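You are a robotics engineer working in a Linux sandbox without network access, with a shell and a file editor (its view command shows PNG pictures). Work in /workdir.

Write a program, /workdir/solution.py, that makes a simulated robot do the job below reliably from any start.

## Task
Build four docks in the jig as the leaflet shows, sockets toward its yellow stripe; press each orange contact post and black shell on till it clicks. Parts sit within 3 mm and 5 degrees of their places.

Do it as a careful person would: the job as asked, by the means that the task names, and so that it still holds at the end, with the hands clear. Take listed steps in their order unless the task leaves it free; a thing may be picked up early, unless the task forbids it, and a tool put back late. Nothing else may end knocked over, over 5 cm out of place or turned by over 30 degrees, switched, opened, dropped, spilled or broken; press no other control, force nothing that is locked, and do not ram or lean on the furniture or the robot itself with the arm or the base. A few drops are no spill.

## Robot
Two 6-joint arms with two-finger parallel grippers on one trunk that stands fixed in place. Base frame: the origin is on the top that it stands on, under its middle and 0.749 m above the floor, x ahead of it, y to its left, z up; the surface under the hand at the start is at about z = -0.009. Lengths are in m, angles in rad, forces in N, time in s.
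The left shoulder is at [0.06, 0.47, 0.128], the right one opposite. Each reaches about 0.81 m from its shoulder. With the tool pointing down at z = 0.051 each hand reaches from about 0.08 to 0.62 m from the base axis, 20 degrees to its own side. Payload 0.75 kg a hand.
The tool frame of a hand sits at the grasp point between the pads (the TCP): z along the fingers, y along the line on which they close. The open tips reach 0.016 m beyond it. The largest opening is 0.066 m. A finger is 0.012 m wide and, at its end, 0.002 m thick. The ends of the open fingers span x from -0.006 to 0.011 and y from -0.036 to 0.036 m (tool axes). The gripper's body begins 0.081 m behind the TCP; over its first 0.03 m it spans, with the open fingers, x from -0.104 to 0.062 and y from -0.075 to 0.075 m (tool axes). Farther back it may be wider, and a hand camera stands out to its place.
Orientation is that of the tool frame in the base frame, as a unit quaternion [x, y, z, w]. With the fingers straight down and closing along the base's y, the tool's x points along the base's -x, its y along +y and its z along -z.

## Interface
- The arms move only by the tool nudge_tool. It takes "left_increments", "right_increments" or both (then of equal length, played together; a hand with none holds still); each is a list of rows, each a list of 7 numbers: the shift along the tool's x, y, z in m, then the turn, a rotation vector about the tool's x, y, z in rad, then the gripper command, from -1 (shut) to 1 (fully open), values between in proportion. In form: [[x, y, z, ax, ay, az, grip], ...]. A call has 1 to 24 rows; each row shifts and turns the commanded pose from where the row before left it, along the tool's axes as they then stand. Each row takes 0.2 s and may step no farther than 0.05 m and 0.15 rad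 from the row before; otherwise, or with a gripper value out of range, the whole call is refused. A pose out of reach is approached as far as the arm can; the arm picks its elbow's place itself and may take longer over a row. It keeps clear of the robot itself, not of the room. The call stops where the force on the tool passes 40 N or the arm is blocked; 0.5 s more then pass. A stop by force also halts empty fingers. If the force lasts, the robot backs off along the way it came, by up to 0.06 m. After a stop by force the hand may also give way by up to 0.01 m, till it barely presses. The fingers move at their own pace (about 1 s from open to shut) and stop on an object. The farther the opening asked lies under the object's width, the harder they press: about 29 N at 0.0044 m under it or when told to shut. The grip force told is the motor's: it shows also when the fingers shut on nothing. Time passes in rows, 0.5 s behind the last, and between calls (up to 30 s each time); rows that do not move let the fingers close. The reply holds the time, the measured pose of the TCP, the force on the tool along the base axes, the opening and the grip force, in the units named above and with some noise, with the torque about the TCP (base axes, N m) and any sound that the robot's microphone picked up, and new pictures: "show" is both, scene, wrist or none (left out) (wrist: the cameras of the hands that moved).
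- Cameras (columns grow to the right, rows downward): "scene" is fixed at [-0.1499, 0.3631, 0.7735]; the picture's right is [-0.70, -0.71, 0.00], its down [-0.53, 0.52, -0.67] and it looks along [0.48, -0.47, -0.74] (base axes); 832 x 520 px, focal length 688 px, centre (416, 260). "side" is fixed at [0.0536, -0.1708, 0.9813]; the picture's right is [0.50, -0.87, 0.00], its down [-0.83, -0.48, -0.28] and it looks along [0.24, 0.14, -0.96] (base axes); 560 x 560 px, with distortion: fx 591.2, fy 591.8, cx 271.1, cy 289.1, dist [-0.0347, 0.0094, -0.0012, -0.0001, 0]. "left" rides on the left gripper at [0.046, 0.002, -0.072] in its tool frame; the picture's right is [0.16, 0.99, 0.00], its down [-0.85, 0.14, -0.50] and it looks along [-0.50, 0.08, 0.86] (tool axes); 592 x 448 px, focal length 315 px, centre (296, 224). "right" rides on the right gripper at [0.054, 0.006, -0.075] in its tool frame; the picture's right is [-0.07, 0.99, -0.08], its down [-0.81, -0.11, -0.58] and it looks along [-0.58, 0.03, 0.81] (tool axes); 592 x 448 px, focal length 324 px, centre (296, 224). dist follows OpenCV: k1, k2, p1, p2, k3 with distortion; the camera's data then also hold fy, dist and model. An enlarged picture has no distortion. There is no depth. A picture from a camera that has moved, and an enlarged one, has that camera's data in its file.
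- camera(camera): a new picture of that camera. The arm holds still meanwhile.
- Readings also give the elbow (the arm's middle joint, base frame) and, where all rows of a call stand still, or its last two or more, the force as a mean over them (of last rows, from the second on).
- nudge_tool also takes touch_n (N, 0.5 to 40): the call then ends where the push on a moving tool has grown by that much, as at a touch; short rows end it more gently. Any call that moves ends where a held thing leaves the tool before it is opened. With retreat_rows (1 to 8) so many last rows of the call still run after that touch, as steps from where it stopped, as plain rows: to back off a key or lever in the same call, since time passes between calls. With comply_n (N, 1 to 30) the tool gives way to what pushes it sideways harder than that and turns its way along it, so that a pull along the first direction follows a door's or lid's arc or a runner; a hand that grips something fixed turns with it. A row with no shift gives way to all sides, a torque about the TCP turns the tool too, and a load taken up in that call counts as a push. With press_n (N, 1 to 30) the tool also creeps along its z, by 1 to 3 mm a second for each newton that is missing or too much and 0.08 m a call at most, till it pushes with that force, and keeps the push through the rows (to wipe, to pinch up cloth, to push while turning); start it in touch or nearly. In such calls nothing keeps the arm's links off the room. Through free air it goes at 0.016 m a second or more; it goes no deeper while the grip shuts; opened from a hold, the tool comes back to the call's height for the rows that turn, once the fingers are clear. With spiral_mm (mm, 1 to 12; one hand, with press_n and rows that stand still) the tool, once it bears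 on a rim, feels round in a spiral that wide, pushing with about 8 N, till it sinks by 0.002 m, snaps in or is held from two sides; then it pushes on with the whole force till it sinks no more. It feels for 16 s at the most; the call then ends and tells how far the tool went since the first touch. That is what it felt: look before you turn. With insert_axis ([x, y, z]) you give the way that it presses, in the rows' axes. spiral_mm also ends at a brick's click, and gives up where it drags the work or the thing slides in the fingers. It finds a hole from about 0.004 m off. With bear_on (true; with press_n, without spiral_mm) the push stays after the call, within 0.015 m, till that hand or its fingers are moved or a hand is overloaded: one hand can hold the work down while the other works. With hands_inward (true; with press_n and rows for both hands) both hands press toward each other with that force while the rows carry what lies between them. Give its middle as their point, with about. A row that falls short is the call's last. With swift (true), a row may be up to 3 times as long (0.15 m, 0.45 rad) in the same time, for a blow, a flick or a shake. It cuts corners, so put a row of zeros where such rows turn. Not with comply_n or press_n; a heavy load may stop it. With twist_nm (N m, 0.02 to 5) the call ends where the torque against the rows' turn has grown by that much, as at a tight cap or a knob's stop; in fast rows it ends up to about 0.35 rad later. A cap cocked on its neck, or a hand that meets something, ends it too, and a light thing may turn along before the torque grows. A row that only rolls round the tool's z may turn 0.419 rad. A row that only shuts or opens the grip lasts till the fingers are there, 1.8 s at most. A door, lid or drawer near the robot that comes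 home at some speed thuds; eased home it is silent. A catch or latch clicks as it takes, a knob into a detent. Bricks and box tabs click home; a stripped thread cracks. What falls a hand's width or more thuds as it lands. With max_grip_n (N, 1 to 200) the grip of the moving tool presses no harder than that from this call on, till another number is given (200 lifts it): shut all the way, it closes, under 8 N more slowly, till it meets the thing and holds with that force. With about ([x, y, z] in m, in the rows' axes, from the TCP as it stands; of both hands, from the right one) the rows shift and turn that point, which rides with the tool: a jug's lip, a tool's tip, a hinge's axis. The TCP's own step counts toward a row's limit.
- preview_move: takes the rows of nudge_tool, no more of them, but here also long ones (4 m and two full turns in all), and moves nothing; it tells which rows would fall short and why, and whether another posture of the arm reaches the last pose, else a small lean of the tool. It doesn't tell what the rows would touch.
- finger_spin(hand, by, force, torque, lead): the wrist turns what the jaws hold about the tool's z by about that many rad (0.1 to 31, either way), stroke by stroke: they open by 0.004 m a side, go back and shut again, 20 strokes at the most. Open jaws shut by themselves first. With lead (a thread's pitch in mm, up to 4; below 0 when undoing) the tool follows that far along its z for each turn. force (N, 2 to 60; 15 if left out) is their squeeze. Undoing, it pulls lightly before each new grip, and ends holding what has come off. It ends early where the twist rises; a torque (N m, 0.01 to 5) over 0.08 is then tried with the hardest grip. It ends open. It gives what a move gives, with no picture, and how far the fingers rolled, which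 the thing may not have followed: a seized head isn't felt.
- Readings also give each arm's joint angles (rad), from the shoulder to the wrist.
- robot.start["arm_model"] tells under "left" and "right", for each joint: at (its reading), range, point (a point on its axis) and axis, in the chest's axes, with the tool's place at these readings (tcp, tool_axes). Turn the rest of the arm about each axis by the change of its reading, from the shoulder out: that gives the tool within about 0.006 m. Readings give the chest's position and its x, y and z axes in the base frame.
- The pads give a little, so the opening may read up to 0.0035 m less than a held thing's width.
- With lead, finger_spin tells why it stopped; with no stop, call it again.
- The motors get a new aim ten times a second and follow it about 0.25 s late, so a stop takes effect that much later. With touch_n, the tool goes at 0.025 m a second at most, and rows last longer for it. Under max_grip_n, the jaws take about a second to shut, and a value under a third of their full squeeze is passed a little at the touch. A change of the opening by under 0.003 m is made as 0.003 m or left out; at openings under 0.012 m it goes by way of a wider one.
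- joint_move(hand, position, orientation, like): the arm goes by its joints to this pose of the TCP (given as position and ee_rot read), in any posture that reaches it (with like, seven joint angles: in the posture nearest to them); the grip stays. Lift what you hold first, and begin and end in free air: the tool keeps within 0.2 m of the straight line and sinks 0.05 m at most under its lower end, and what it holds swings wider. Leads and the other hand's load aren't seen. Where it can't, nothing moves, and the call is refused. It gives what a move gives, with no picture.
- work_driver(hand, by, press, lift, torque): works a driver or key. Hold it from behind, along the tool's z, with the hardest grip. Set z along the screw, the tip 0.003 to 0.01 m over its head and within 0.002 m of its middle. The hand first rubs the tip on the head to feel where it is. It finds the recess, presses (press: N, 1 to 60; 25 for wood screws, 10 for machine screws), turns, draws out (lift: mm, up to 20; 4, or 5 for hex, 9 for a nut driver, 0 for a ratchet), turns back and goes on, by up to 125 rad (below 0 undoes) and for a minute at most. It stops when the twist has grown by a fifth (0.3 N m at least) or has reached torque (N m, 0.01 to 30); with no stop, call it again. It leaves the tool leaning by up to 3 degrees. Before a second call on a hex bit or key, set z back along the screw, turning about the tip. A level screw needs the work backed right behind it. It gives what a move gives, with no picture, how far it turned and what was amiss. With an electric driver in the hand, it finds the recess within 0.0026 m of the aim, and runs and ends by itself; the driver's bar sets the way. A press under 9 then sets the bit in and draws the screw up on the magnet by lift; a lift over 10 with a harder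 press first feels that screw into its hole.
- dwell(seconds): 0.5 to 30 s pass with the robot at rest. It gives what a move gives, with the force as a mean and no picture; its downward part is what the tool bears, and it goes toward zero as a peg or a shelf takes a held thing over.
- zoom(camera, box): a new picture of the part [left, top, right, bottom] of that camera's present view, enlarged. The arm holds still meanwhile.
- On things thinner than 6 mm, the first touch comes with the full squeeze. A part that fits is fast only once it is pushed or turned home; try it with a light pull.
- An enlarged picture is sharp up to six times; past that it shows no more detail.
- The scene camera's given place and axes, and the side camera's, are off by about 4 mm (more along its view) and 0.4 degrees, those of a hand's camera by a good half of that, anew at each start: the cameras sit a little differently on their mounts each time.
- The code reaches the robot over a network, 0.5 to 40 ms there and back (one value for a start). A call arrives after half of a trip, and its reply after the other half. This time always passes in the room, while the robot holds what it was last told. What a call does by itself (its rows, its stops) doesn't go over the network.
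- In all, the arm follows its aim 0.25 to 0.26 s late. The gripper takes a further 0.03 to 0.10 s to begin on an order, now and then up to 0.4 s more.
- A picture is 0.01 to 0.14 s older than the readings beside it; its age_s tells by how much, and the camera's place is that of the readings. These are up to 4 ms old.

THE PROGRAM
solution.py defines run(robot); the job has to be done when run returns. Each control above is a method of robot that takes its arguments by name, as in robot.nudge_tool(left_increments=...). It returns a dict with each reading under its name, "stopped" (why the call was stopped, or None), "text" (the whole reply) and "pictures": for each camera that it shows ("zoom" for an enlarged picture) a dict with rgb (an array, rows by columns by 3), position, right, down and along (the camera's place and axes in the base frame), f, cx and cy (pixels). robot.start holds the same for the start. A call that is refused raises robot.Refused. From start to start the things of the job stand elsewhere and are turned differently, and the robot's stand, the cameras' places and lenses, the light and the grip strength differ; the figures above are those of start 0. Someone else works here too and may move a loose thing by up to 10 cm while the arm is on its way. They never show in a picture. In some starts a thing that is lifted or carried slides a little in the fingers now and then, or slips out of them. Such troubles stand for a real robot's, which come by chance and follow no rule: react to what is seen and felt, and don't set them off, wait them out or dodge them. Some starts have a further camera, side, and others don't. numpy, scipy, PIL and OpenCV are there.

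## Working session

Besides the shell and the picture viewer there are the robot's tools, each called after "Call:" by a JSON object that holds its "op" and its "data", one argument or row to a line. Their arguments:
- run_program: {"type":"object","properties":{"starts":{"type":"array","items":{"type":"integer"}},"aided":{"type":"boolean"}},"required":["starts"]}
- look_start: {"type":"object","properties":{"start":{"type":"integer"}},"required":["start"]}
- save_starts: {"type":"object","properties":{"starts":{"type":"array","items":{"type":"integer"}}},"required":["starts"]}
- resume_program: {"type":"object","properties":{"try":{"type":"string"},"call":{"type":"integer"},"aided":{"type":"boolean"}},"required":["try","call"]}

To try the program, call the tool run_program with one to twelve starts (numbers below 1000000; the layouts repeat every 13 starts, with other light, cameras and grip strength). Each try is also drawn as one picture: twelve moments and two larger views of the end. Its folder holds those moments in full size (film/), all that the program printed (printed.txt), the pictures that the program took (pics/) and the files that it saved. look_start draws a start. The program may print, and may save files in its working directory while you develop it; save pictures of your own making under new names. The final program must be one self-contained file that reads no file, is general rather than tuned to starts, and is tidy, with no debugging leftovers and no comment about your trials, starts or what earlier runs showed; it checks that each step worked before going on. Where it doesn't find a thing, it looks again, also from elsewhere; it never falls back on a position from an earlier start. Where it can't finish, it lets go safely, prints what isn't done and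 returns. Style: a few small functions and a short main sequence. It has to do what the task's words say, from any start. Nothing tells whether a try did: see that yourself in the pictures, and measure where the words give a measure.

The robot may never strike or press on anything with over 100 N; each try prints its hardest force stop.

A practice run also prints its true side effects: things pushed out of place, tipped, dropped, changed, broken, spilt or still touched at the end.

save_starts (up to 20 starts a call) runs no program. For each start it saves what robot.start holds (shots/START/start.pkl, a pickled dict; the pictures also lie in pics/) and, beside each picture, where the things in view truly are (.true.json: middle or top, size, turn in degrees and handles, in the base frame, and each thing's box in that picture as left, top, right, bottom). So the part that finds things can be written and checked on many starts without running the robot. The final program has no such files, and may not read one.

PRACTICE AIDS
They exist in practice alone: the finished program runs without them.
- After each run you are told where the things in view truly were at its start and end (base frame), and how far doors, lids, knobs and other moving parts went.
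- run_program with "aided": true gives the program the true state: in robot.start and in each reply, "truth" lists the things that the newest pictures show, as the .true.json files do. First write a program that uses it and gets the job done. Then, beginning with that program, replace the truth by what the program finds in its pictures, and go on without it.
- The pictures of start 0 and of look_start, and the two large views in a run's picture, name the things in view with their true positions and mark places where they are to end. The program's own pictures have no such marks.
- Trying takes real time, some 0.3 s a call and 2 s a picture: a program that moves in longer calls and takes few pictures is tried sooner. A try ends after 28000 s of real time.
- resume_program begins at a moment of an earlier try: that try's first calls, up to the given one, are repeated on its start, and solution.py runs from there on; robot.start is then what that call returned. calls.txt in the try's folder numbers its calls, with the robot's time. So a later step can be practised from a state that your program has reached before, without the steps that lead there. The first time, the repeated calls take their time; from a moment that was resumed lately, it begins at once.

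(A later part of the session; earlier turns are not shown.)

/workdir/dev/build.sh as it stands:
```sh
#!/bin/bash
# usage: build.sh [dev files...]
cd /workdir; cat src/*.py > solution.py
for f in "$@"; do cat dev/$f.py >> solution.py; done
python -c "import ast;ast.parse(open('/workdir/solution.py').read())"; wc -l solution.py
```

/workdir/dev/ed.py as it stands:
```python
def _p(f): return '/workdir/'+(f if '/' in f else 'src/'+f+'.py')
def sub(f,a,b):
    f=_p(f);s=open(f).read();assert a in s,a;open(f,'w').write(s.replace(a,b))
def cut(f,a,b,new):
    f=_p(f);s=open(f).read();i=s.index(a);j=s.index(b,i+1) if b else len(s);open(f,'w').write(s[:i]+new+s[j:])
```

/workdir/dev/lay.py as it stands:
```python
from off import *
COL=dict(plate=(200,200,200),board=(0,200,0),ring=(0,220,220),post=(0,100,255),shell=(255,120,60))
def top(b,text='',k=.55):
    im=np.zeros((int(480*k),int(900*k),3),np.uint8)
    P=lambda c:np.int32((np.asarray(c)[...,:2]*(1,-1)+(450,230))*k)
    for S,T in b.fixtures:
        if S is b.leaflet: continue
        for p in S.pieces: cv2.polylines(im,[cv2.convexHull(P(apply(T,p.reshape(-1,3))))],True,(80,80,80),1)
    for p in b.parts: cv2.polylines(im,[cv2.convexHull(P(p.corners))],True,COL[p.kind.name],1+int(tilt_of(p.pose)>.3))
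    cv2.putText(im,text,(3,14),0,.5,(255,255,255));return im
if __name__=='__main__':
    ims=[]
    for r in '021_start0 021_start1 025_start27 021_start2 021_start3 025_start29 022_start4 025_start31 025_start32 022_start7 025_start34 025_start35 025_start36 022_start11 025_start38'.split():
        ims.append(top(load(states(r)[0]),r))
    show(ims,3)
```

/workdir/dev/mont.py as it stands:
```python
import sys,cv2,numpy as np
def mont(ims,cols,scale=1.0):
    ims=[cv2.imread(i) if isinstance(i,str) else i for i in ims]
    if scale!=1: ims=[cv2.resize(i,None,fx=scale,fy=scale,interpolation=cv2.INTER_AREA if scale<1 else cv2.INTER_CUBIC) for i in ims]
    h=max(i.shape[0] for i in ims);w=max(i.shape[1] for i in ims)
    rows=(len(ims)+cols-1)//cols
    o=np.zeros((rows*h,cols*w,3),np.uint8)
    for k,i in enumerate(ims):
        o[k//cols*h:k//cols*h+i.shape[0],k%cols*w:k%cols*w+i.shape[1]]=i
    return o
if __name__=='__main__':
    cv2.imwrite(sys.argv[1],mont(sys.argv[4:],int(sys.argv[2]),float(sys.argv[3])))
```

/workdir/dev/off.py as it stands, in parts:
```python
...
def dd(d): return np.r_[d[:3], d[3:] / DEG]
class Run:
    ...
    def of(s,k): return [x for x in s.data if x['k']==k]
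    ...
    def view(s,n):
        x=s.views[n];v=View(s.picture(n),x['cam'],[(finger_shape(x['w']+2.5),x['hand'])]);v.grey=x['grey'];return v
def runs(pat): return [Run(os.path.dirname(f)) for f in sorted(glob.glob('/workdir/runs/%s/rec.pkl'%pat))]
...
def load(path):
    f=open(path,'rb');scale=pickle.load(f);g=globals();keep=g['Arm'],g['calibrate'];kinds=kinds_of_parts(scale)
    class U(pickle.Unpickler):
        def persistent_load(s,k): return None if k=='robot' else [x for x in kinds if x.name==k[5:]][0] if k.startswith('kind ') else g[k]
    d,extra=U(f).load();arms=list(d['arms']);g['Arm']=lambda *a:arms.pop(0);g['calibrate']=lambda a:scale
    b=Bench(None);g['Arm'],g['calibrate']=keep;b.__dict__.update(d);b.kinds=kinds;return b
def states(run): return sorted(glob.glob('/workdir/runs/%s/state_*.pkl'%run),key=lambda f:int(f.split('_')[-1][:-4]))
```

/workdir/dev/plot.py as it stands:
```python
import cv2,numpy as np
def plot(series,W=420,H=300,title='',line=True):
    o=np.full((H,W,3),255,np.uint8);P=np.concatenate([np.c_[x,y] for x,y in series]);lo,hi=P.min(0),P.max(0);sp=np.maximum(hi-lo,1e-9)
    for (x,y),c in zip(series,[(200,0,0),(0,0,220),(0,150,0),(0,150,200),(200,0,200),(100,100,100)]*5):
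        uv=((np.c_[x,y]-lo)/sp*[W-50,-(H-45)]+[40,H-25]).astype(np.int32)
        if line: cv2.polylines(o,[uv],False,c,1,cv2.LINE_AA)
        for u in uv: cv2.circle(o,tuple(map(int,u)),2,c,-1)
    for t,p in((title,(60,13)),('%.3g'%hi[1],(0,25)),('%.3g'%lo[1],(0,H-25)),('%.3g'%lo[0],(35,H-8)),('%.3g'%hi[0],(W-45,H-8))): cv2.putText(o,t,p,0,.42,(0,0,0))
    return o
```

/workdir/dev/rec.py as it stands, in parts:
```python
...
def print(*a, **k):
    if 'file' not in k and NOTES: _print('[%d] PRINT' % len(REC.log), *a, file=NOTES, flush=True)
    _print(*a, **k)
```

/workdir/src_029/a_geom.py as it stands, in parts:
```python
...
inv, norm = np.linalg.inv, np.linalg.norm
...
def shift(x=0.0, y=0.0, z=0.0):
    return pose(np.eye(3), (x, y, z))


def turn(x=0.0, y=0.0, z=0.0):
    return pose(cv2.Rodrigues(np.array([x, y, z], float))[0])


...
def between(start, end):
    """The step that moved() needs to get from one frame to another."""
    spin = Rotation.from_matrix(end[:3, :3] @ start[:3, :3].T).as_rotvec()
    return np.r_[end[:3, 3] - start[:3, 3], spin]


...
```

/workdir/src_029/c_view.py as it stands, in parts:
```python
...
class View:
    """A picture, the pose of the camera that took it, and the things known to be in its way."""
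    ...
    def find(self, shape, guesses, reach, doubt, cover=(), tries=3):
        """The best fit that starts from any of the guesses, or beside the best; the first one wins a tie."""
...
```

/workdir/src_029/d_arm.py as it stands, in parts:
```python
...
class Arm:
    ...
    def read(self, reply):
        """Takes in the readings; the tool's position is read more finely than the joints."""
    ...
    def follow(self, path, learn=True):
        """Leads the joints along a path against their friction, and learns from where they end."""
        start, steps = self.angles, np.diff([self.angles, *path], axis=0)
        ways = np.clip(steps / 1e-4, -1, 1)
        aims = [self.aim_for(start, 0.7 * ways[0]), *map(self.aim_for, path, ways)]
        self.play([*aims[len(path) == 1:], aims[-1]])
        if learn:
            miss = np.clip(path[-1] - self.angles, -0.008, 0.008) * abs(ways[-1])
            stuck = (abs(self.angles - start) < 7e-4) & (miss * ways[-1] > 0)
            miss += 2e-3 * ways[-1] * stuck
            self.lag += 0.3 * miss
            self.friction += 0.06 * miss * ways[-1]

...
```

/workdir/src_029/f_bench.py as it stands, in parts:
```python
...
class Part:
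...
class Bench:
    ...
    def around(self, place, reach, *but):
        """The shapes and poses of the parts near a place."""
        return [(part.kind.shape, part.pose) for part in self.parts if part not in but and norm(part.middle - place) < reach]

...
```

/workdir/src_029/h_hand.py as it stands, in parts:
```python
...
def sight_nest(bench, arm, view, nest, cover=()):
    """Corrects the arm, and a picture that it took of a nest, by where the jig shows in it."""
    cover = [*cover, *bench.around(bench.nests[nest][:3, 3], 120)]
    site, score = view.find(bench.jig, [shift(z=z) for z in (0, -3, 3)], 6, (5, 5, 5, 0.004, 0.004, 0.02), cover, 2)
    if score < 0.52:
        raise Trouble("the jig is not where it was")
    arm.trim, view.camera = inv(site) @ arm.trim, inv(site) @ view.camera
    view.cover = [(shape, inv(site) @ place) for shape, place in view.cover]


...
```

```bash
cd /workdir/dev; cat > y9.py <<'E'
from off import *
M=[];FR=[];N=[]
for r in runs(sys.argv[1]):
    for h in ('left','right'):
        F=[d for d in r.of('follow') if d['h']==h]
        fr=np.array([d['fr'] for d in F])*1e3;FR.append(np.r_[np.median(fr,0),fr.max(0)])
        for i,d in enumerate(F[:-5]):
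            if d['rows']>20: 
                M.append((d['goal']-d['q'])*1e3)
                nx=[e for e in F[i+1:i+5] if abs(e['q']-d['q']).max()<.4]
                N.append(np.mean([(e['goal']-e['q']+e['lag']-d['lag'])*1e3 for e in nx],0) if len(nx)>2 else np.full(6,np.nan))
M=np.array(M);N=np.array(N);print(len(M));print(np.percentile(abs(M),[50,90,97,99,99.8],axis=0));print(np.percentile(FR,[0,50,90,100],axis=0))
for j in (1,2,4):
    for lo,hi in ((0,8),(8,14),(14,20),(20,99)):
        m=(abs(M[:,j])>=lo)&(abs(M[:,j])<hi)&~np.isnan(N[:,j]);print(j,lo,hi,m.sum(),'gain %.2f'%((M[m,j]*N[m,j]).sum()/(M[m,j]**2).sum()))
E
python y9.py '02[5689]*'
```

```text
3839
[[ 1.6   4.07  3.25  2.03  2.96  2.92]
 [ 4.42 11.59  9.43  5.11  7.74  7.12]
 [ 6.35 18.03 16.62  7.4  11.62  9.92]
 [ 8.61 22.48 27.82  9.63 16.7  11.92]
 [11.46 26.37 42.87 14.9  23.61 14.75]]
[[ 1.47 15.42  5.54  2.16  1.73  2.01  2.7  20.    7.68  3.27  4.5   3.23]
 [ 2.6  18.29  7.32  3.02  3.99  3.32  3.3  20.75  9.14  4.21  5.69  4.55]
 [ 3.18 20.44  8.09  3.51  4.6   3.99  4.16 23.08 10.07  5.22  6.74  5.36]
 [ 3.59 20.98  8.61  4.    5.01  4.62  5.74 25.3  18.89  6.95  8.91  6.31]]
1 0 8 1255 gain 0.54
1 8 14 180 gain 0.59
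1 14 20 31 gain 0.56
1 20 99 16 gain 0.52
2 0 8 1277 gain 0.50
2 8 14 161 gain 0.50
2 14 20 23 gain 0.42
2 20 99 21 gain 0.36
4 0 8 1368 gain 0.37
4 8 14 96 gain 0.40
4 14 20 12 gain 0.48
4 20 99 6 gain 0.34
```

```bash
cd /workdir/dev; cat > e.py <<'E'
from ed import *
sub('d_arm','''            miss = np.clip(path[-1] - self.angles, -0.008, 0.008) * abs(ways[-1])
''','''            whole = (path[-1] - self.angles) * abs(ways[-1])
            miss = np.clip(whole, -0.008, 0.008)
            if len(path) > 20:   # a long path ends in free air, where a large miss is not due to a touch
                self.lag += 0.4 * (whole - miss)
''')
cut('h_hand','''    cover = [*cover, *bench.around(bench.nests[nest][:3, 3], 120)]
''','''    if score < 0.52:''','''    place = bench.nests[nest]
    cover = [*cover, *bench.around(place[:3, 3], 120)]
    tilt = place @ turn(*between(np.eye(4), arm.trim)[3:5]) @ inv(place)   # as calibrated: a close view tells little of it
    site, score = view.find(bench.jig, [shift(z=z) @ tilt for z in (0, -3, 3)], 6, (5, 5, 5, 0.004, 0.004, 0.02), cover, 2)
''')
E
python e.py; cat > y10.py <<'E'
import os; os.environ['OMP_NUM_THREADS']=os.environ['OPENBLAS_NUM_THREADS']='1'
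exec(open('off.py').read())
cv2.setNumThreads(1)
F=[];_f=View.find
def f(s,*a,**k): F.append(_f(s,*a,**k));return F[-1]
View.find=f
for spec in sys.argv[1:]:
    name,a,z=spec.split(':');r=runs(name)[0];b=load(states(name)[0]);K={k.name:k for k in b.kinds}
    tr={d['n']:d for d in r.of('track') if d['kind']!='jig' and d['args'][1]};jg={d['n']:d for d in r.of('track') if d['kind']=='jig'};trim=np.eye(4)
    for d in r.of('miss'):
        if not int(a)<=d['n']<=int(z): continue
        arm=b.arms[d['h']=='right'];arm.trim=np.eye(4);arm.angles=d['q'];raw=arm.hand;v=r.view(d['n']);t=tr[d['n']]
        C=trim@raw@inv(r.views[d['n']]['hand']);v.camera=C@v.camera;v.cover=[(s,C@p) for s,p in v.cover];arm.trim=trim
        b.docks=[[]];b.loose=[Part(K[k],T) for k,T in t['parts']];held=C@t['res'][0]
        nest=np.argmin([abs(n[0,3]-(held[0,3]-d['miss'][0])) for n in b.nests])
        sight_nest(b,arm,v,nest,[(K[t['kind']].shape,held)]);trim=arm.trim;N=b.nests[nest]
        print(name,d['n'],'tilt',dd(between(N,trim@N))[3:5],'was',dd(between(N,d['hand']@inv(raw)@N))[3:5],'score %.2f was %.2f'%(F[-1][1],jg[d['n']]['res'][1]),'part differs',dd(between(inv(jg[d['n']]['res'][0])@t['res'][0],inv(F[-1][0])@held))[:3])
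E
python y10.py 029_start114:1390:1430 029_start115:1100:1170 025_start34:1009:1080 029_start117:120:260
```

```text
029_start114 1392 tilt [ 0.34 -0.23] was [ 0.34 -0.23] score 0.82 was 0.82 part differs [ 0. -0.  0.]
029_start114 1395 tilt [ 0.57 -0.44] was [ 1.21 -0.54] score 0.81 was 0.81 part differs [ 0.2   0.68 -0.22]
029_start114 1397 tilt [ 0.44 -0.05] was [ 1.64 -0.47] score 0.79 was 0.78 part differs [-0.01  0.86 -0.42]
029_start114 1399 tilt [ 0.34 -0.01] was [ 2.   -0.46] score 0.78 was 0.76 part differs [ 0.15  1.1  -0.85]
029_start114 1401 tilt [ 0.66 -0.21] was [ 2.84 -0.39] score 0.81 was 0.81 part differs [0.11 0.41 1.18]
029_start114 1406 tilt [0.12 0.  ] was [ 3.81 -0.77] score 0.77 was 0.80 part differs [0.36 1.01 1.69]
029_start114 1418 tilt [ 0.08 -0.02] was [ 4.22 -0.84] score 0.79 was 0.80 part differs [0.35 1.14 1.88]
029_start114 1420 tilt [ 0.08 -0.05] was [ 4.48 -0.89] score 0.78 was 0.80 part differs [0.34 1.18 1.67]
029_start114 1426 tilt [ 0.09 -0.1 ] was [ 4.71 -0.93] score 0.80 was 0.80 part differs [0.35 1.23 1.73]
029_start114 1428 tilt [ 0.04 -0.1 ] was [ 5.03 -0.93] score 0.80 was 0.79 part differs [0.25 0.69 1.91]
029_start115 1122 tilt [-0.18  0.03] was [-0.22  0.09] score 0.79 was 0.81 part differs [-0.08 -0.03  0.01]
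029_start115 1125 tilt [ 0.14 -0.05] was [ 0.18 -0.03] score 0.76 was 0.76 part differs [-0.02  0.05  0.03]
029_start115 1127 tilt [0.34 0.15] was [0.44 0.12] score 0.76 was 0.75 part differs [0.03 0.06 0.03]
029_start115 1132 tilt [0.41 0.22] was [0.64 0.28] score 0.77 was 0.76 part differs [-0.04  0.13  0.07]
029_start115 1134 tilt [0.43 0.2 ] was [0.78 0.34] score 0.77 was 0.76 part differs [-0.1   0.2   0.11]
029_start115 1136 tilt [0.55 0.13] was [0.99 0.35] score 0.76 was 0.75 part differs [-0.17  0.24  0.08]
029_start115 1138 tilt [-0.55 -0.15] was [1.77 0.35] score 0.83 was 0.81 part differs [-0.13 -0.03  0.62]
029_start115 1141 tilt [-0.48 -0.19] was [2.43 0.18] score 0.81 was 0.79 part differs [-0.11  0.19  0.83]
029_start115 1143 tilt [-0.13 -0.11] was [3.25 0.19] score 0.83 was 0.79 part differs [-0.07 -0.15  0.9 ]
025_start34 1031 tilt [-0.16 -0.33] was [-0.07 -0.41] score 0.77 was 0.79 part differs [0.12 0.09 0.  ]
025_start34 1034 tilt [ 0.67 -0.53] was [ 0.33 -0.37] score 0.79 was 0.79 part differs [-0.16 -0.3   0.03]
025_start34 1036 tilt [0.32 0.02] was [ 0.65 -0.45] score 0.78 was 0.78 part differs [ 0.21  0.23 -0.37]
025_start34 1038 tilt [ 0.41 -0.07] was [ 0.97 -0.5 ] score 0.79 was 0.78 part differs [ 0.04  0.35 -0.27]
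025_start34 1040 tilt [0.29 0.21] was [ 1.31 -0.54] score 0.78 was 0.79 part differs [-0.52  0.54  1.62]
025_start34 1042 tilt [-0.3  0.3] was [ 1.64 -0.78] score 0.83 was 0.79 part differs [-0.04  0.13 -0.58]
025_start34 1045 tilt [-0.15  0.17] was [ 1.97 -0.96] score 0.83 was 0.80 part differs [ 0.01  0.18 -0.5 ]
025_start34 1047 tilt [-0.17  0.2 ] was [ 2.12 -0.94] score 0.81 was 0.80 part differs [-0.11 -0.03 -0.46]
025_start34 1049 tilt [-0.15  0.27] was [ 2.27 -1.02] score 0.82 was 0.80 part differs [ 0.11  0.19 -0.3 ]
025_start34 1053 tilt [-0.18 -0.09] was [ 2.49 -1.09] score 0.79 was 0.80 part differs [ 0.05  0.17 -0.23]
025_start34 1055 tilt [-0.32 -0.08] was [ 2.62 -1.19] score 0.80 was 0.80 part differs [ 0.15 -0.07  0.11]
029_start117 154 tilt [ 0.06 -0.04] was [ 0.06 -0.04] score 0.80 was 0.80 part differs [ 0.  0. -0.]
029_start117 156 tilt [ 0.12 -0.11] was [ 0.15 -0.14] score 0.81 was 0.81 part differs [0.   0.01 0.02]
029_start117 161 tilt [0.07 0.  ] was [ 0.14 -0.11] score 0.82 was 0.83 part differs [0.02 0.01 0.06]
029_start117 163 tilt [ 0.03 -0.03] was [ 0.08 -0.1 ] score 0.87 was 0.87 part differs [0.01 0.   0.03]
029_start117 199 tilt [-0.28 -0.39] was [-0.17 -0.26] score 0.87 was 0.88 part differs [-0.08  0.05 -0.08]
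029_start117 201 tilt [-0.21 -0.28] was [-0.32 -0.4 ] score 0.85 was 0.85 part differs [ 0.07 -0.03  0.05]
029_start117 203 tilt [-0.23 -0.29] was [-0.26 -0.44] score 0.82 was 0.82 part differs [ 0.03  0.01 -0.  ]
029_start117 235 tilt [-0.2  -0.34] was [-0.21 -0.32] score 0.83 was 0.84 part differs [-0.    0.   -0.01]
029_start117 237 tilt [-0.03 -0.26] was [-0.12 -0.41] score 0.86 was 0.87 part differs [ 0.08 -0.04 -0.01]
029_start117 239 tilt [ 0.03 -0.19] was [ 0.  -0.4] score 0.81 was 0.81 part differs [ 0.05  0.01 -0.02]
```

```bash
cd /workdir; dev/build.sh; cp -r src src_030; grep -n "whole - miss\|as calibrated" solution.py; grep -nEi "truth|pickle|open\(|debug|todo|trial|earlier run|\bstarts? [0-9]|DEV\b|import " solution.py; grep -n "print(" solution.py; python - <<'E'
import ast,builtins,symtable
src=open('/workdir/solution.py').read();g={};exec(compile(src,'solution.py','exec'),g)
def walk(t):
    for s in t.get_symbols():
        if s.is_global() and s.is_referenced() and s.get_name() not in g and not hasattr(builtins,s.get_name()): print('undefined',t.get_name(),s.get_name())
    for c in t.get_children(): walk(c)
walk(symtable.symtable(src,'s','exec'));print('names ok')
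E
cd dev; python syn.py "[110]"; tail -22 ../solution.py; md5sum ../solution.py
```

```text
1616 solution.py
586:                self.lag += 0.4 * (whole - miss)
1247:    tilt = place @ turn(*between(np.eye(4), arm.trim)[3:5]) @ inv(place)   # as calibrated: a close view tells little of it
6:import contextlib
7:import functools
8:import itertools
9:from dataclasses import dataclass, replace
11:import cv2
12:import numpy as np
13:from scipy.optimize import least_squares
14:from scipy.spatial import ConvexHull
15:from scipy.spatial.transform import Rotation
953:            print(f"Setback: {trouble}.")
1584:        print(f"Dock {nest + 1} {', '.join(faults) or 'is done'}.")
1595:            print(f"Setback: {trouble}.")
1608:        print("No dock is built.")
names ok
seed 110 OK (224.1 10.5 11.0 | 0.0 0.0 -90.9) moves 21 worst ['7 ring', '9 shell', '15 post'] cpu 42
            print(f"Setback: {trouble}.")
    return None


def building_order(bench):
    """The leaflet's first nest, then the others from the outside in: the middle ones serve to pass parts between the arms."""
    return [0, *sorted(range(1, len(NESTS)), key=lambda nest: -abs((inv(bench.arms[0].base) @ bench.nests[nest])[1, 3]))]


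def run(robot):
    """Builds the docks one by one, then looks each one over and mends what is amiss."""
    bench = set_up(robot)
    if bench is None:
        print("No dock is built.")
        return
    for nest in building_order(bench):
        build_dock(bench, nest)
    for nest in range(len(NESTS)):
        bench.attempt(review, nest)
        build_dock(bench, nest)
    bench.attempt(Bench.park)
    report(bench)
4ede2550dd690dc8744ba4f6d4031329  ../solution.py
```

Call:
{"op": "run_program", "data": {
  "starts": [200,201,202,203,204,205,206,207,208,209]
}}

```text
start 200: the program ran to its end; ended at 2542 s after 1158 calls; force stops 0; side effects: none; picture: runs/030_start200/film.png
truly, at the start (base frame, m): base plate middle [0.269, 0.197, 0.012], turned -88.0 degrees; circuit board middle [0.416, 0.105, 0.015], turned -83.0 degrees; ring weight middle [0.355, 0.141, 0.006], turned 121.0 degrees; base plate middle [0.253, 0.277, 0.012], turned -113.0 degrees; circuit board middle [0.426, 0.034, 0.015], turned -83.0 degrees; ring weight middle [0.332, 0.12, 0.006], turned 108.0 degrees; base plate middle [0.38, 0.203, 0.012], turned -134.0 degrees; circuit board middle [0.435, -0.037, 0.015], turned -83.0 degrees; ring weight middle [0.352, 0.056, 0.01], turned -83.0 degrees; base plate middle [0.331, 0.3, 0.012], turned -57.0 degrees; circuit board middle [0.444, -0.109, 0.015], turned -83.0 degrees; ring weight middle [0.357, 0.011, 0.01], turned -83.0 degrees; contact post middle [0.383, -0.021, 0.007], turned 8.0 degrees; dock shell middle [0.304, -0.255, 0.024], turned 85.0 degrees; contact post middle [0.405, -0.155, 0.007], turned -154.0 degrees; dock shell middle [0.369, -0.319, 0.024], turned -119.0 degrees
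truly, at the end (base frame, m): base plate middle [0.256, 0.088, 0.026], turned -83.0 degrees; circuit board middle [0.256, 0.088, 0.027], turned -83.0 degrees; ring weight middle [0.286, -0.058, 0.027], turned 121.0 degrees; base plate middle [0.285, -0.132, 0.026], turned -83.0 degrees; circuit board middle [0.267, 0.015, 0.027], turned -83.0 degrees; ring weight middle [0.277, 0.016, 0.027], turned 20.0 degrees; base plate middle [0.276, -0.059, 0.026], turned -83.0 degrees; circuit board middle [0.276, -0.059, 0.027], turned -82.0 degrees; ring weight middle [0.267, 0.09, 0.027], turned -84.0 degrees; base plate middle [0.266, 0.014, 0.026], turned -83.0 degrees; circuit board middle [0.286, -0.131, 0.027], turned -83.0 degrees; ring weight middle [0.296, -0.13, 0.027], turned -60.0 degrees; contact post middle [0.257, 0.013, 0.042], turned 97.0 degrees; dock shell middle [0.256, 0.088, 0.041], turned -83.0 degrees; contact post middle [0.266, -0.06, 0.042], turned 98.0 degrees; dock shell middle [0.266, 0.014, 0.041], turned -83.0 degrees
Dock 1 is done.
Dock 2 is done.
Dock 3 is done.
Dock 4 is done.

start 201: the program ran to its end; ended at 3230 s after 1329 calls; force stops 0; side effects: none; picture: runs/030_start201/film.png
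truly, at the start (base frame, m): base plate middle [0.188, 0.191, 0.013], turned -148.0 degrees; circuit board middle [0.316, 0.045, 0.015], turned -97.0 degrees; ring weight middle [0.268, 0.092, 0.007], turned -16.0 degrees; base plate middle [0.209, 0.252, 0.013], turned -109.0 degrees; circuit board middle [0.308, -0.021, 0.015], turned -97.0 degrees; ring weight middle [0.239, 0.039, 0.007], turned -140.0 degrees; base plate middle [0.268, 0.154, 0.013], turned -6.0 degrees; circuit board middle [0.301, -0.087, 0.015], turned -97.0 degrees; ring weight middle [0.246, -0.19, 0.007], turned -175.0 degrees; base plate middle [0.335, 0.225, 0.013], turned 40.0 degrees; circuit board middle [0.293, -0.153, 0.015], turned -97.0 degrees; ring weight middle [0.231, -0.013, 0.007], turned 176.0 degrees; contact post middle [0.258, -0.067, 0.008], turned 141.0 degrees; dock shell middle [0.133, -0.259, 0.023], turned -93.0 degrees; contact post middle [0.197, -0.204, 0.008], turned 132.0 degrees; dock shell middle [0.178, -0.336, 0.023], turned -15.0 degrees
truly, at the end (base frame, m): base plate middle [0.167, 0.065, 0.026], turned -97.0 degrees; circuit board middle [0.168, 0.065, 0.026], turned -97.0 degrees; ring weight middle [0.178, 0.064, 0.027], turned 16.0 degrees; base plate middle [0.152, -0.071, 0.026], turned -97.0 degrees; circuit board middle [0.16, -0.002, 0.026], turned -97.0 degrees; ring weight middle [0.169, -0.004, 0.027], turned 177.0 degrees; base plate middle [0.144, -0.139, 0.026], turned -97.0 degrees; circuit board middle [0.154, -0.071, 0.026], turned -97.0 degrees; ring weight middle [0.153, -0.14, 0.027], turned -168.0 degrees; base plate middle [0.16, -0.002, 0.026], turned -97.0 degrees; circuit board middle [0.144, -0.139, 0.026], turned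 -96.0 degrees; ring weight middle [0.163, -0.072, 0.027], turned -156.0 degrees; contact post middle [0.135, -0.138, 0.041], turned -96.0 degrees; dock shell middle [0.16, -0.002, 0.039], turned -96.0 degrees; contact post middle [0.145, -0.07, 0.041], turned 84.0 degrees; dock shell middle [0.144, -0.139, 0.039], turned -97.0 degrees
Setback: a shell is not where it was.
Setback: a ring has slipped.
Dock 1 is done.
Dock 2 is done.
Dock 3 is done.
Dock 4 is done.

start 202: the program ran to its end; ended at 2949 s after 1274 calls; force stops 0; side effects: none; picture: runs/030_start202/film.png
truly, at the start (base frame, m): base plate middle [0.263, 0.23, 0.007], turned 118.0 degrees; circuit board middle [0.393, 0.143, 0.009], turned -86.0 degrees; ring weight middle [0.344, 0.19, 0.001], turned 167.0 degrees; base plate middle [0.239, 0.457, 0.001], turned -144.0 degrees; circuit board middle [0.399, 0.073, 0.009], turned -86.0 degrees; ring weight middle [0.324, 0.143, 0.005], turned -86.0 degrees; base plate middle [0.341, 0.252, 0.007], turned 180.0 degrees; circuit board middle [0.404, 0.003, 0.009], turned -86.0 degrees; ring weight middle [0.327, 0.099, 0.005], turned -86.0 degrees; base plate middle [0.389, 0.323, 0.007], turned -84.0 degrees; circuit board middle [0.409, -0.067, 0.009], turned -86.0 degrees; ring weight middle [0.343, -0.024, 0.005], turned 111.0 degrees; contact post middle [0.307, 0.177, 0.002], turned 62.0 degrees; dock shell middle [0.284, -0.181, 0.018], turned -53.0 degrees; contact post middle [0.354, -0.065, 0.002], turned -150.0 degrees; dock shell middle [0.288, -0.265, 0.018], turned 178.0 degrees
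truly, at the end (base frame, m): base plate middle [0.241, 0.061, 0.021], turned -86.0 degrees; circuit board middle [0.246, -0.011, 0.021], turned -86.0 degrees; ring weight middle [0.246, 0.135, 0.022], turned 164.0 degrees; base plate middle [0.252, -0.082, 0.021], turned -86.0 degrees; circuit board middle [0.235, 0.135, 0.021], turned -86.0 degrees; base plate middle [0.235, 0.134, 0.021], turned -86.0 degrees; circuit board middle [0.253, -0.083, 0.021], turned -86.0 degrees; base plate middle [0.246, -0.011, 0.021], turned -86.0 degrees; ring weight middle [0.257, -0.011, 0.022], turned 46.0 degrees; contact post middle [0.237, -0.012, 0.036], turned 95.0 degrees; dock shell middle [0.241, 0.061, 0.035], turned -86.0 degrees; contact post middle [0.244, -0.083, 0.036], turned 94.0 degrees; dock shell middle [0.235, 0.134, 0.035], turned -85.0 degrees; contact post middle [0.231, 0.06, 0.036], turned -86.0 degrees; dock shell middle [0.252, -0.082, 0.035], turned -86.0 degrees; contact post middle [0.226, 0.134, 0.036], turned 95.0 degrees
Dock 1 is done.
Dock 2 is done.
Dock 3 is done.
Dock 4 is done.

start 203: the program ran to its end; ended at 2699 s after 1305 calls; force stops 0; side effects: none; picture: runs/030_start203/film.png
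truly, at the start (base frame, m): base plate middle [0.295, 0.168, 0.015], turned 142.0 degrees; circuit board middle [0.426, 0.04, 0.017], turned -97.0 degrees; ring weight middle [0.364, 0.098, 0.013], turned -97.0 degrees; base plate middle [0.333, 0.24, 0.015], turned 175.0 degrees; circuit board middle [0.418, -0.03, 0.017], turned -97.0 degrees; ring weight middle [0.369, 0.04, 0.009], turned 151.0 degrees; base plate middle [0.383, 0.15, 0.015], turned -70.0 degrees; circuit board middle [0.41, -0.099, 0.017], turned -97.0 degrees; ring weight middle [0.344, 0.024, 0.009], turned -62.0 degrees; base plate middle [0.432, 0.23, 0.015], turned -48.0 degrees; circuit board middle [0.402, -0.168, 0.017], turned -97.0 degrees; ring weight middle [0.349, -0.035, 0.013], turned -97.0 degrees; contact post middle [0.359, -0.074, 0.01], turned -141.0 degrees; dock shell middle [0.245, -0.263, 0.026], turned 151.0 degrees; contact post middle [0.327, -0.132, 0.021], turned 71.0 degrees; dock shell middle [0.223, -0.354, 0.026], turned 78.0 degrees
truly, at the end (base frame, m): base plate middle [0.245, -0.153, 0.028], turned -97.0 degrees; base plate middle [0.254, -0.082, 0.028], turned -97.0 degrees; circuit board middle [0.263, -0.012, 0.029], turned -97.0 degrees; ring weight middle [0.274, -0.013, 0.029], turned -155.0 degrees; base plate middle [0.27, 0.06, 0.028], turned -97.0 degrees; circuit board middle [0.247, -0.153, 0.029], turned -97.0 degrees; ring weight middle [0.264, -0.083, 0.029], turned 30.0 degrees; base plate middle [0.263, -0.011, 0.028], turned -97.0 degrees; circuit board middle [0.254, -0.083, 0.029], turned -97.0 degrees; ring weight middle [0.257, -0.154, 0.029], turned -96.0 degrees; contact post middle [0.254, -0.011, 0.044], turned 84.0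 degrees; dock shell middle [0.27, 0.06, 0.043], turned -97.0 degrees; contact post middle [0.261, 0.061, 0.044], turned 84.0 degrees; dock shell middle [0.246, -0.153, 0.043], turned -97.0 degrees; contact post middle [0.237, -0.152, 0.044], turned 84.0 degrees; dock shell middle [0.263, -0.011, 0.043], turned -97.0 degrees
Setback: a shell is not where it was.
Setback: the fingers did not get round a ring.
Dock 1 is done.
Dock 2 is done.
Dock 3 is done.
Dock 4 is done.

start 204: the program ran to its end; ended at 2446 s after 1124 calls; force stops 0; side effects: none; picture: runs/030_start204/film.png
truly, at the start (base frame, m): base plate middle [0.219, 0.169, 0.007], turned 31.0 degrees; circuit board middle [0.351, 0.068, 0.009], turned -90.0 degrees; ring weight middle [0.294, 0.103, 0.001], turned 60.0 degrees; base plate middle [0.22, 0.258, 0.007], turned -97.0 degrees; circuit board middle [0.344, 0.004, 0.009], turned -56.0 degrees; ring weight middle [0.283, 0.074, 0.005], turned -90.0 degrees; base plate middle [0.311, 0.161, 0.007], turned 119.0 degrees; circuit board middle [0.35, -0.069, 0.009], turned -90.0 degrees; ring weight middle [0.283, 0.031, 0.005], turned -90.0 degrees; base plate middle [0.319, 0.265, 0.007], turned -83.0 degrees; circuit board middle [0.362, -0.142, 0.009], turned 59.0 degrees; ring weight middle [0.286, -0.028, 0.001], turned 46.0 degrees; contact post middle [0.295, -0.117, 0.002], turned -82.0 degrees; dock shell middle [0.214, -0.247, 0.018], turned 86.0 degrees; contact post middle [0.298, -0.091, 0.002], turned 158.0 degrees; dock shell middle [0.212, -0.324, 0.018], turned -8.0 degrees
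truly, at the end (base frame, m): base plate middle [0.195, -0.139, 0.02], turned -90.0 degrees; circuit board middle [0.197, -0.068, 0.021], turned -91.0 degrees; ring weight middle [0.206, 0.072, 0.021], turned 151.0 degrees; base plate middle [0.196, 0.073, 0.02], turned -90.0 degrees; circuit board middle [0.197, 0.072, 0.021], turned -90.0 degrees; ring weight middle [0.206, -0.068, 0.021], turned -49.0 degrees; base plate middle [0.196, 0.002, 0.02], turned -90.0 degrees; circuit board middle [0.197, 0.001, 0.021], turned -90.0 degrees; ring weight middle [0.206, -0.14, 0.021], turned -69.0 degrees; base plate middle [0.196, -0.068, 0.02], turned -90.0 degrees; circuit board middle [0.196, -0.14, 0.021], turned -90.0 degrees; ring weight middle [0.207, 0.001, 0.021], turned -41.0 degrees; contact post middle [0.188, 0.001, 0.036], turned -90.0 degrees; dock shell middle [0.196, 0.073, 0.034], turned -90.0 degrees; contact post middle [0.187, -0.068, 0.036], turned -90.0 degrees; dock shell middle [0.195, -0.139, 0.034], turned -90.0 degrees
Dock 1 is done.
Dock 2 is done.
Dock 3 is done.
Dock 4 is done.

start 205: the program ran to its end; ended at 2971 s after 1247 calls; force stops 0; side effects: none; picture: runs/030_start205/film.png
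truly, at the start (base frame, m): base plate middle [0.226, 0.179, 0.01], turned -29.0 degrees; circuit board middle [0.374, 0.11, 0.012], turned 119.0 degrees; ring weight middle [0.335, 0.148, 0.005], turned 173.0 degrees; base plate middle [0.253, 0.27, 0.01], turned -72.0 degrees; circuit board middle [0.393, 0.042, 0.012], turned -72.0 degrees; ring weight middle [0.305, 0.116, 0.005], turned -95.0 degrees; base plate middle [0.306, 0.207, 0.01], turned 127.0 degrees; circuit board middle [0.403, -0.025, 0.012], turned -81.0 degrees; ring weight middle [0.323, 0.061, 0.008], turned -81.0 degrees; base plate middle [0.36, 0.313, 0.012], turned 120.0 degrees; circuit board middle [0.413, -0.091, 0.012], turned -81.0 degrees; ring weight middle [0.34, 0.034, 0.005], turned 109.0 degrees; contact post middle [0.342, -0.207, 0.005], turned -128.0 degrees; dock shell middle [0.275, -0.209, 0.021], turned -31.0 degrees; contact post middle [0.327, -0.002, 0.005], turned -137.0 degrees; dock shell middle [0.29, -0.299, 0.021], turned 103.0 degrees
truly, at the end (base frame, m): base plate middle [0.233, 0.087, 0.023], turned -81.0 degrees; circuit board middle [0.233, 0.087, 0.024], turned -80.0 degrees; ring weight middle [0.242, 0.088, 0.024], turned 155.0 degrees; base plate middle [0.265, -0.117, 0.023], turned -81.0 degrees; circuit board middle [0.255, -0.05, 0.024], turned -82.0 degrees; ring weight middle [0.253, 0.02, 0.024], turned -67.0 degrees; base plate middle [0.254, -0.049, 0.023], turned -82.0 degrees; circuit board middle [0.244, 0.019, 0.024], turned -82.0 degrees; ring weight middle [0.263, -0.048, 0.024], turned -90.0 degrees; base plate middle [0.243, 0.019, 0.023], turned -82.0 degrees; circuit board middle [0.266, -0.116, 0.024], turned -81.0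 degrees; ring weight middle [0.275, -0.115, 0.024], turned 76.0 degrees; contact post middle [0.257, -0.117, 0.038], turned -81.0 degrees; dock shell middle [0.243, 0.019, 0.037], turned -82.0 degrees; contact post middle [0.245, -0.051, 0.038], turned 98.0 degrees; dock shell middle [0.265, -0.117, 0.037], turned -81.0 degrees
Setback: a post is not where it was.
Dock 1 is done.
Dock 2 is done.
Dock 3 is done.
Dock 4 is done.

start 206: the program ran to its end; ended at 2568 s after 1164 calls; force stops 0; side effects: none; picture: runs/030_start206/film.png
truly, at the start (base frame, m): base plate middle [0.276, 0.203, 0.011], turned -118.0 degrees; circuit board middle [0.405, 0.093, 0.013], turned -93.0 degrees; ring weight middle [0.348, 0.132, 0.005], turned 168.0 degrees; base plate middle [0.272, 0.28, 0.011], turned -96.0 degrees; circuit board middle [0.401, 0.025, 0.013], turned -93.0 degrees; ring weight middle [0.338, 0.103, 0.009], turned -93.0 degrees; base plate middle [0.365, 0.2, 0.011], turned 143.0 degrees; circuit board middle [0.397, -0.053, 0.013], turned 114.0 degrees; ring weight middle [0.335, 0.059, 0.009], turned -93.0 degrees; base plate middle [0.412, 0.274, 0.011], turned 170.0 degrees; circuit board middle [0.393, -0.113, 0.013], turned -93.0 degrees; ring weight middle [0.332, 0.015, 0.009], turned -93.0 degrees; contact post middle [0.161, -0.191, 0.0], turned -20.0 degrees; dock shell middle [0.248, -0.226, 0.022], turned 48.0 degrees; contact post middle [0.309, -0.079, 0.018], turned -100.0 degrees; dock shell middle [0.22, -0.3, 0.022], turned 111.0 degrees
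truly, at the end (base frame, m): base plate middle [0.251, 0.105, 0.025], turned -94.0 degrees; circuit board middle [0.243, -0.036, 0.025], turned -95.0 degrees; ring weight middle [0.261, 0.105, 0.026], turned 53.0 degrees; base plate middle [0.239, -0.106, 0.025], turned -93.0 degrees; circuit board middle [0.251, 0.105, 0.025], turned -94.0 degrees; ring weight middle [0.256, 0.034, 0.026], turned -94.0 degrees; base plate middle [0.242, -0.036, 0.025], turned -93.0 degrees; circuit board middle [0.24, -0.106, 0.025], turned -93.0 degrees; ring weight middle [0.253, -0.036, 0.026], turned -1.0 degrees; base plate middle [0.246, 0.034, 0.025], turned -93.0 degrees; circuit board middle [0.246, 0.035, 0.025], turned -93.0 degrees; ring weight middle [0.249, -0.107, 0.026], turned -169.0 degrees; contact post middle [0.237, 0.035, 0.04], turned 86.0 degrees; dock shell middle [0.251, 0.105, 0.039], turned -94.0 degrees; contact post middle [0.242, 0.105, 0.04], turned -93.0 degrees; dock shell middle [0.239, -0.106, 0.039], turned -94.0 degrees
Setback: a ring is not where it was.
Dock 1 is done.
Dock 2 is done.
Dock 3 is done.
Dock 4 is done.

start 207: the program ran to its end; ended at 2579 s after 1183 calls; force stops 0; side effects: none; picture: runs/030_start207/film.png
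truly, at the start (base frame, m): base plate middle [0.186, 0.202, 0.015], turned 104.0 degrees; circuit board middle [0.366, 0.128, 0.018], turned -77.0 degrees; ring weight middle [0.286, 0.163, 0.013], turned -77.0 degrees; base plate middle [0.185, 0.285, 0.015], turned -119.0 degrees; circuit board middle [0.381, 0.059, 0.018], turned -77.0 degrees; ring weight middle [0.302, 0.134, 0.009], turned 129.0 degrees; base plate middle [0.316, 0.229, 0.015], turned -100.0 degrees; circuit board middle [0.397, -0.011, 0.018], turned -77.0 degrees; ring weight middle [0.315, 0.087, 0.009], turned -109.0 degrees; base plate middle [0.32, 0.332, 0.015], turned 33.0 degrees; circuit board middle [0.412, -0.08, 0.018], turned -77.0 degrees; ring weight middle [0.316, 0.03, 0.013], turned -77.0 degrees; contact post middle [0.312, -0.03, 0.01], turned -165.0 degrees; dock shell middle [0.281, -0.224, 0.027], turned -61.0 degrees; contact post middle [0.389, -0.147, 0.01], turned -29.0 degrees; dock shell middle [0.285, -0.31, 0.027], turned 96.0 degrees
truly, at the end (base frame, m): base plate middle [0.24, -0.047, 0.029], turned -77.0 degrees; circuit board middle [0.208, 0.096, 0.03], turned -77.0 degrees; ring weight middle [0.235, 0.026, 0.03], turned -76.0 degrees; base plate middle [0.257, -0.118, 0.029], turned -77.0 degrees; circuit board middle [0.226, 0.024, 0.03], turned -77.0 degrees; ring weight middle [0.252, -0.045, 0.03], turned 70.0 degrees; base plate middle [0.208, 0.095, 0.029], turned -77.0 degrees; circuit board middle [0.242, -0.047, 0.03], turned -78.0 degrees; ring weight middle [0.219, 0.098, 0.03], turned -166.0 degrees; base plate middle [0.224, 0.024, 0.029], turned -77.0 degrees; circuit board middle [0.259, -0.117, 0.03], turned -77.0 degrees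; ring weight middle [0.268, -0.115, 0.03], turned -56.0 degrees; contact post middle [0.216, 0.021, 0.045], turned -77.0 degrees; dock shell middle [0.257, -0.118, 0.044], turned -77.0 degrees; contact post middle [0.232, -0.049, 0.045], turned 102.0 degrees; dock shell middle [0.208, 0.095, 0.044], turned -78.0 degrees
Dock 1 is done.
Dock 2 is done.
Dock 3 is done.
Dock 4 is done.

start 208: the program ran to its end; ended at 2587 s after 1150 calls; force stops 0; side effects: none; picture: runs/030_start208/film.png
truly, at the start (base frame, m): base plate middle [0.25, 0.165, 0.006], turned -108.0 degrees; circuit board middle [0.41, 0.063, 0.008], turned -83.0 degrees; ring weight middle [0.33, 0.122, 0.0], turned -154.0 degrees; base plate middle [0.276, 0.243, 0.006], turned -29.0 degrees; circuit board middle [0.418, -0.005, 0.008], turned -83.0 degrees; ring weight middle [0.342, 0.061, 0.004], turned -83.0 degrees; base plate middle [0.354, 0.167, 0.006], turned -109.0 degrees; circuit board middle [0.426, -0.073, 0.008], turned -83.0 degrees; ring weight middle [0.333, 0.029, 0.0], turned -47.0 degrees; base plate middle [0.369, 0.239, 0.006], turned -66.0 degrees; circuit board middle [0.435, -0.141, 0.008], turned -83.0 degrees; ring weight middle [0.355, -0.009, 0.0], turned -35.0 degrees; contact post middle [0.354, -0.09, 0.013], turned 96.0 degrees; dock shell middle [0.315, -0.267, 0.017], turned -49.0 degrees; contact post middle [0.38, -0.126, 0.001], turned 176.0 degrees; dock shell middle [0.302, -0.343, 0.017], turned 90.0 degrees
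truly, at the end (base frame, m): base plate middle [0.257, 0.047, 0.019], turned -83.0 degrees; circuit board middle [0.257, 0.047, 0.02], turned -83.0 degrees; ring weight middle [0.267, 0.049, 0.02], turned -94.0 degrees; base plate middle [0.283, -0.162, 0.019], turned -83.0 degrees; circuit board middle [0.267, -0.021, 0.02], turned -82.0 degrees; ring weight middle [0.277, -0.021, 0.02], turned -82.0 degrees; base plate middle [0.275, -0.092, 0.019], turned -83.0 degrees; circuit board middle [0.275, -0.093, 0.02], turned -83.0 degrees; ring weight middle [0.285, -0.092, 0.02], turned -15.0 degrees; base plate middle [0.266, -0.022, 0.019], turned -82.0 degrees; circuit board middle [0.284, -0.163, 0.02], turned -83.0 degrees; ring weight middle [0.294, -0.161, 0.02], turned 58.0 degrees; contact post middle [0.248, 0.045, 0.035], turned 97.0 degrees; dock shell middle [0.266, -0.022, 0.034], turned -81.0 degrees; contact post middle [0.258, -0.023, 0.035], turned 98.0 degrees; dock shell middle [0.257, 0.047, 0.034], turned -83.0 degrees
Setback: a plate is not where it was.
Dock 1 is done.
Dock 2 is done.
Dock 3 is done.
Dock 4 is done.

start 209: the program ran to its end; ended at 4073 s after 1906 calls; force stops 0; side effects: none; picture: runs/030_start209/film.png
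truly, at the start (base frame, m): base plate middle [0.248, 0.194, 0.013], turned -99.0 degrees; circuit board middle [0.399, 0.103, 0.015], turned -87.0 degrees; ring weight middle [0.33, 0.149, 0.011], turned -87.0 degrees; base plate middle [0.253, 0.291, 0.013], turned 132.0 degrees; circuit board middle [0.403, 0.035, 0.015], turned -87.0 degrees; ring weight middle [0.332, 0.105, 0.011], turned -87.0 degrees; base plate middle [0.366, 0.195, 0.013], turned -152.0 degrees; circuit board middle [0.401, -0.031, 0.015], turned -122.0 degrees; ring weight middle [0.348, 0.049, 0.007], turned -50.0 degrees; base plate middle [0.395, 0.271, 0.013], turned 147.0 degrees; circuit board middle [0.41, -0.101, 0.015], turned -87.0 degrees; ring weight middle [0.337, 0.019, 0.011], turned -87.0 degrees; contact post middle [0.324, -0.011, 0.008], turned -97.0 degrees; dock shell middle [0.266, -0.223, 0.024], turned 81.0 degrees; contact post middle [0.354, -0.059, 0.02], turned 86.0 degrees; dock shell middle [0.276, -0.308, 0.024], turned -113.0 degrees
truly, at the end (base frame, m): base plate middle [0.247, 0.098, 0.026], turned -87.0 degrees; circuit board middle [0.247, 0.098, 0.027], turned -87.0 degrees; ring weight middle [0.262, 0.028, 0.027], turned -90.0 degrees; base plate middle [0.251, 0.028, 0.026], turned -87.0 degrees; circuit board middle [0.252, 0.028, 0.027], turned -87.0 degrees; ring weight middle [0.257, 0.099, 0.027], turned -82.0 degrees; base plate middle [0.257, -0.112, 0.026], turned -87.0 degrees; circuit board middle [0.255, -0.041, 0.027], turned -88.0 degrees; ring weight middle [0.265, -0.041, 0.027], turned -18.0 degrees; base plate middle [0.254, -0.042, 0.026], turned -87.0 degrees; circuit board middle [0.259, -0.112, 0.027], turned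 -87.0 degrees; ring weight middle [0.268, -0.111, 0.027], turned -24.0 degrees; contact post middle [0.238, 0.098, 0.041], turned -87.0 degrees; dock shell middle [0.247, 0.098, 0.04], turned -87.0 degrees; contact post middle [0.243, 0.027, 0.041], turned 93.0 degrees; dock shell middle [0.257, -0.112, 0.04], turned -87.0 degrees
Setback: a post did not click.
Setback: no post can be brought to nest 1.
Setback: no post can be brought to nest 1.
Setback: no post can be brought to nest 1.
Setback: no post can be brought to nest 1.
Setback: no post can be brought to nest 1.
Setback: no post can be brought to nest 1.
Setback: no post can be brought to nest 1.
Setback: no post can be brought to nest 1.
Setback: no post can be brought to nest 1.
Setback: the fingers did not get round a plate.
Setback: a post is not where it was.
Setback: no post can be brought to nest 4.
Setback: no post can be brought to nest 4.
Setback: no post can be brought to nest 4.
Setback: no post can be brought to nest 4.
Setback: no post can be brought to nest 4.
Setback: no post can be brought to nest 4.
Setback: no post can be brought to nest 4.
Setback: no post can be brought to nest 4.
Setback: no post can be brought to nest 3.
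Setback: a board does not go into its seat.
Dock 1 is done.
Dock 2 is done.
Dock 3 is done.
Dock 4 is done.
```

```bash
cd /workdir; md5sum solution.py; wc -l solution.py src/*; ls runs | tail -12; cat runs/030_start209/printed.txt; for s in 200 201 202 203 204 205 206 207 208 209; do echo $s $(grep -c snap runs/030_start$s/calls.txt) $(wc -l < runs/030_start$s/calls.txt); done
```

```text
4ede2550dd690dc8744ba4f6d4031329  solution.py
  1616 solution.py
    92 src/a_geom.py
   154 src/b_shapes.py
   157 src/c_view.py
   264 src/d_arm.py
    90 src/e_calib.py
   288 src/f_bench.py
   159 src/g_plan.py
   412 src/h_hand.py
  3232 total
029_start118
029_start119
030_start200
030_start201
030_start202
030_start203
030_start204
030_start205
030_start206
030_start207
030_start208
030_start209
Setback: a post did not click.
Setback: no post can be brought to nest 1.
Setback: no post can be brought to nest 1.
Setback: no post can be brought to nest 1.
Setback: no post can be brought to nest 1.
Setback: no post can be brought to nest 1.
Setback: no post can be brought to nest 1.
Setback: no post can be brought to nest 1.
Setback: no post can be brought to nest 1.
Setback: no post can be brought to nest 1.
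Setback: the fingers did not get round a plate.
Setback: a post is not where it was.
Setback: no post can be brought to nest 4.
Setback: no post can be brought to nest 4.
Setback: no post can be brought to nest 4.
Setback: no post can be brought to nest 4.
Setback: no post can be brought to nest 4.
Setback: no post can be brought to nest 4.
Setback: no post can be brought to nest 4.
Setback: no post can be brought to nest 4.
Setback: no post can be brought to nest 3.
Setback: a board does not go into its seat.
Dock 1 is done.
Dock 2 is done.
Dock 3 is done.
Dock 4 is done.
200 0 1158
201 0 1329
202 0 1274
203 0 1305
204 0 1124
205 0 1247
206 0 1164
207 0 1183
208 0 1150
209 0 1906
```

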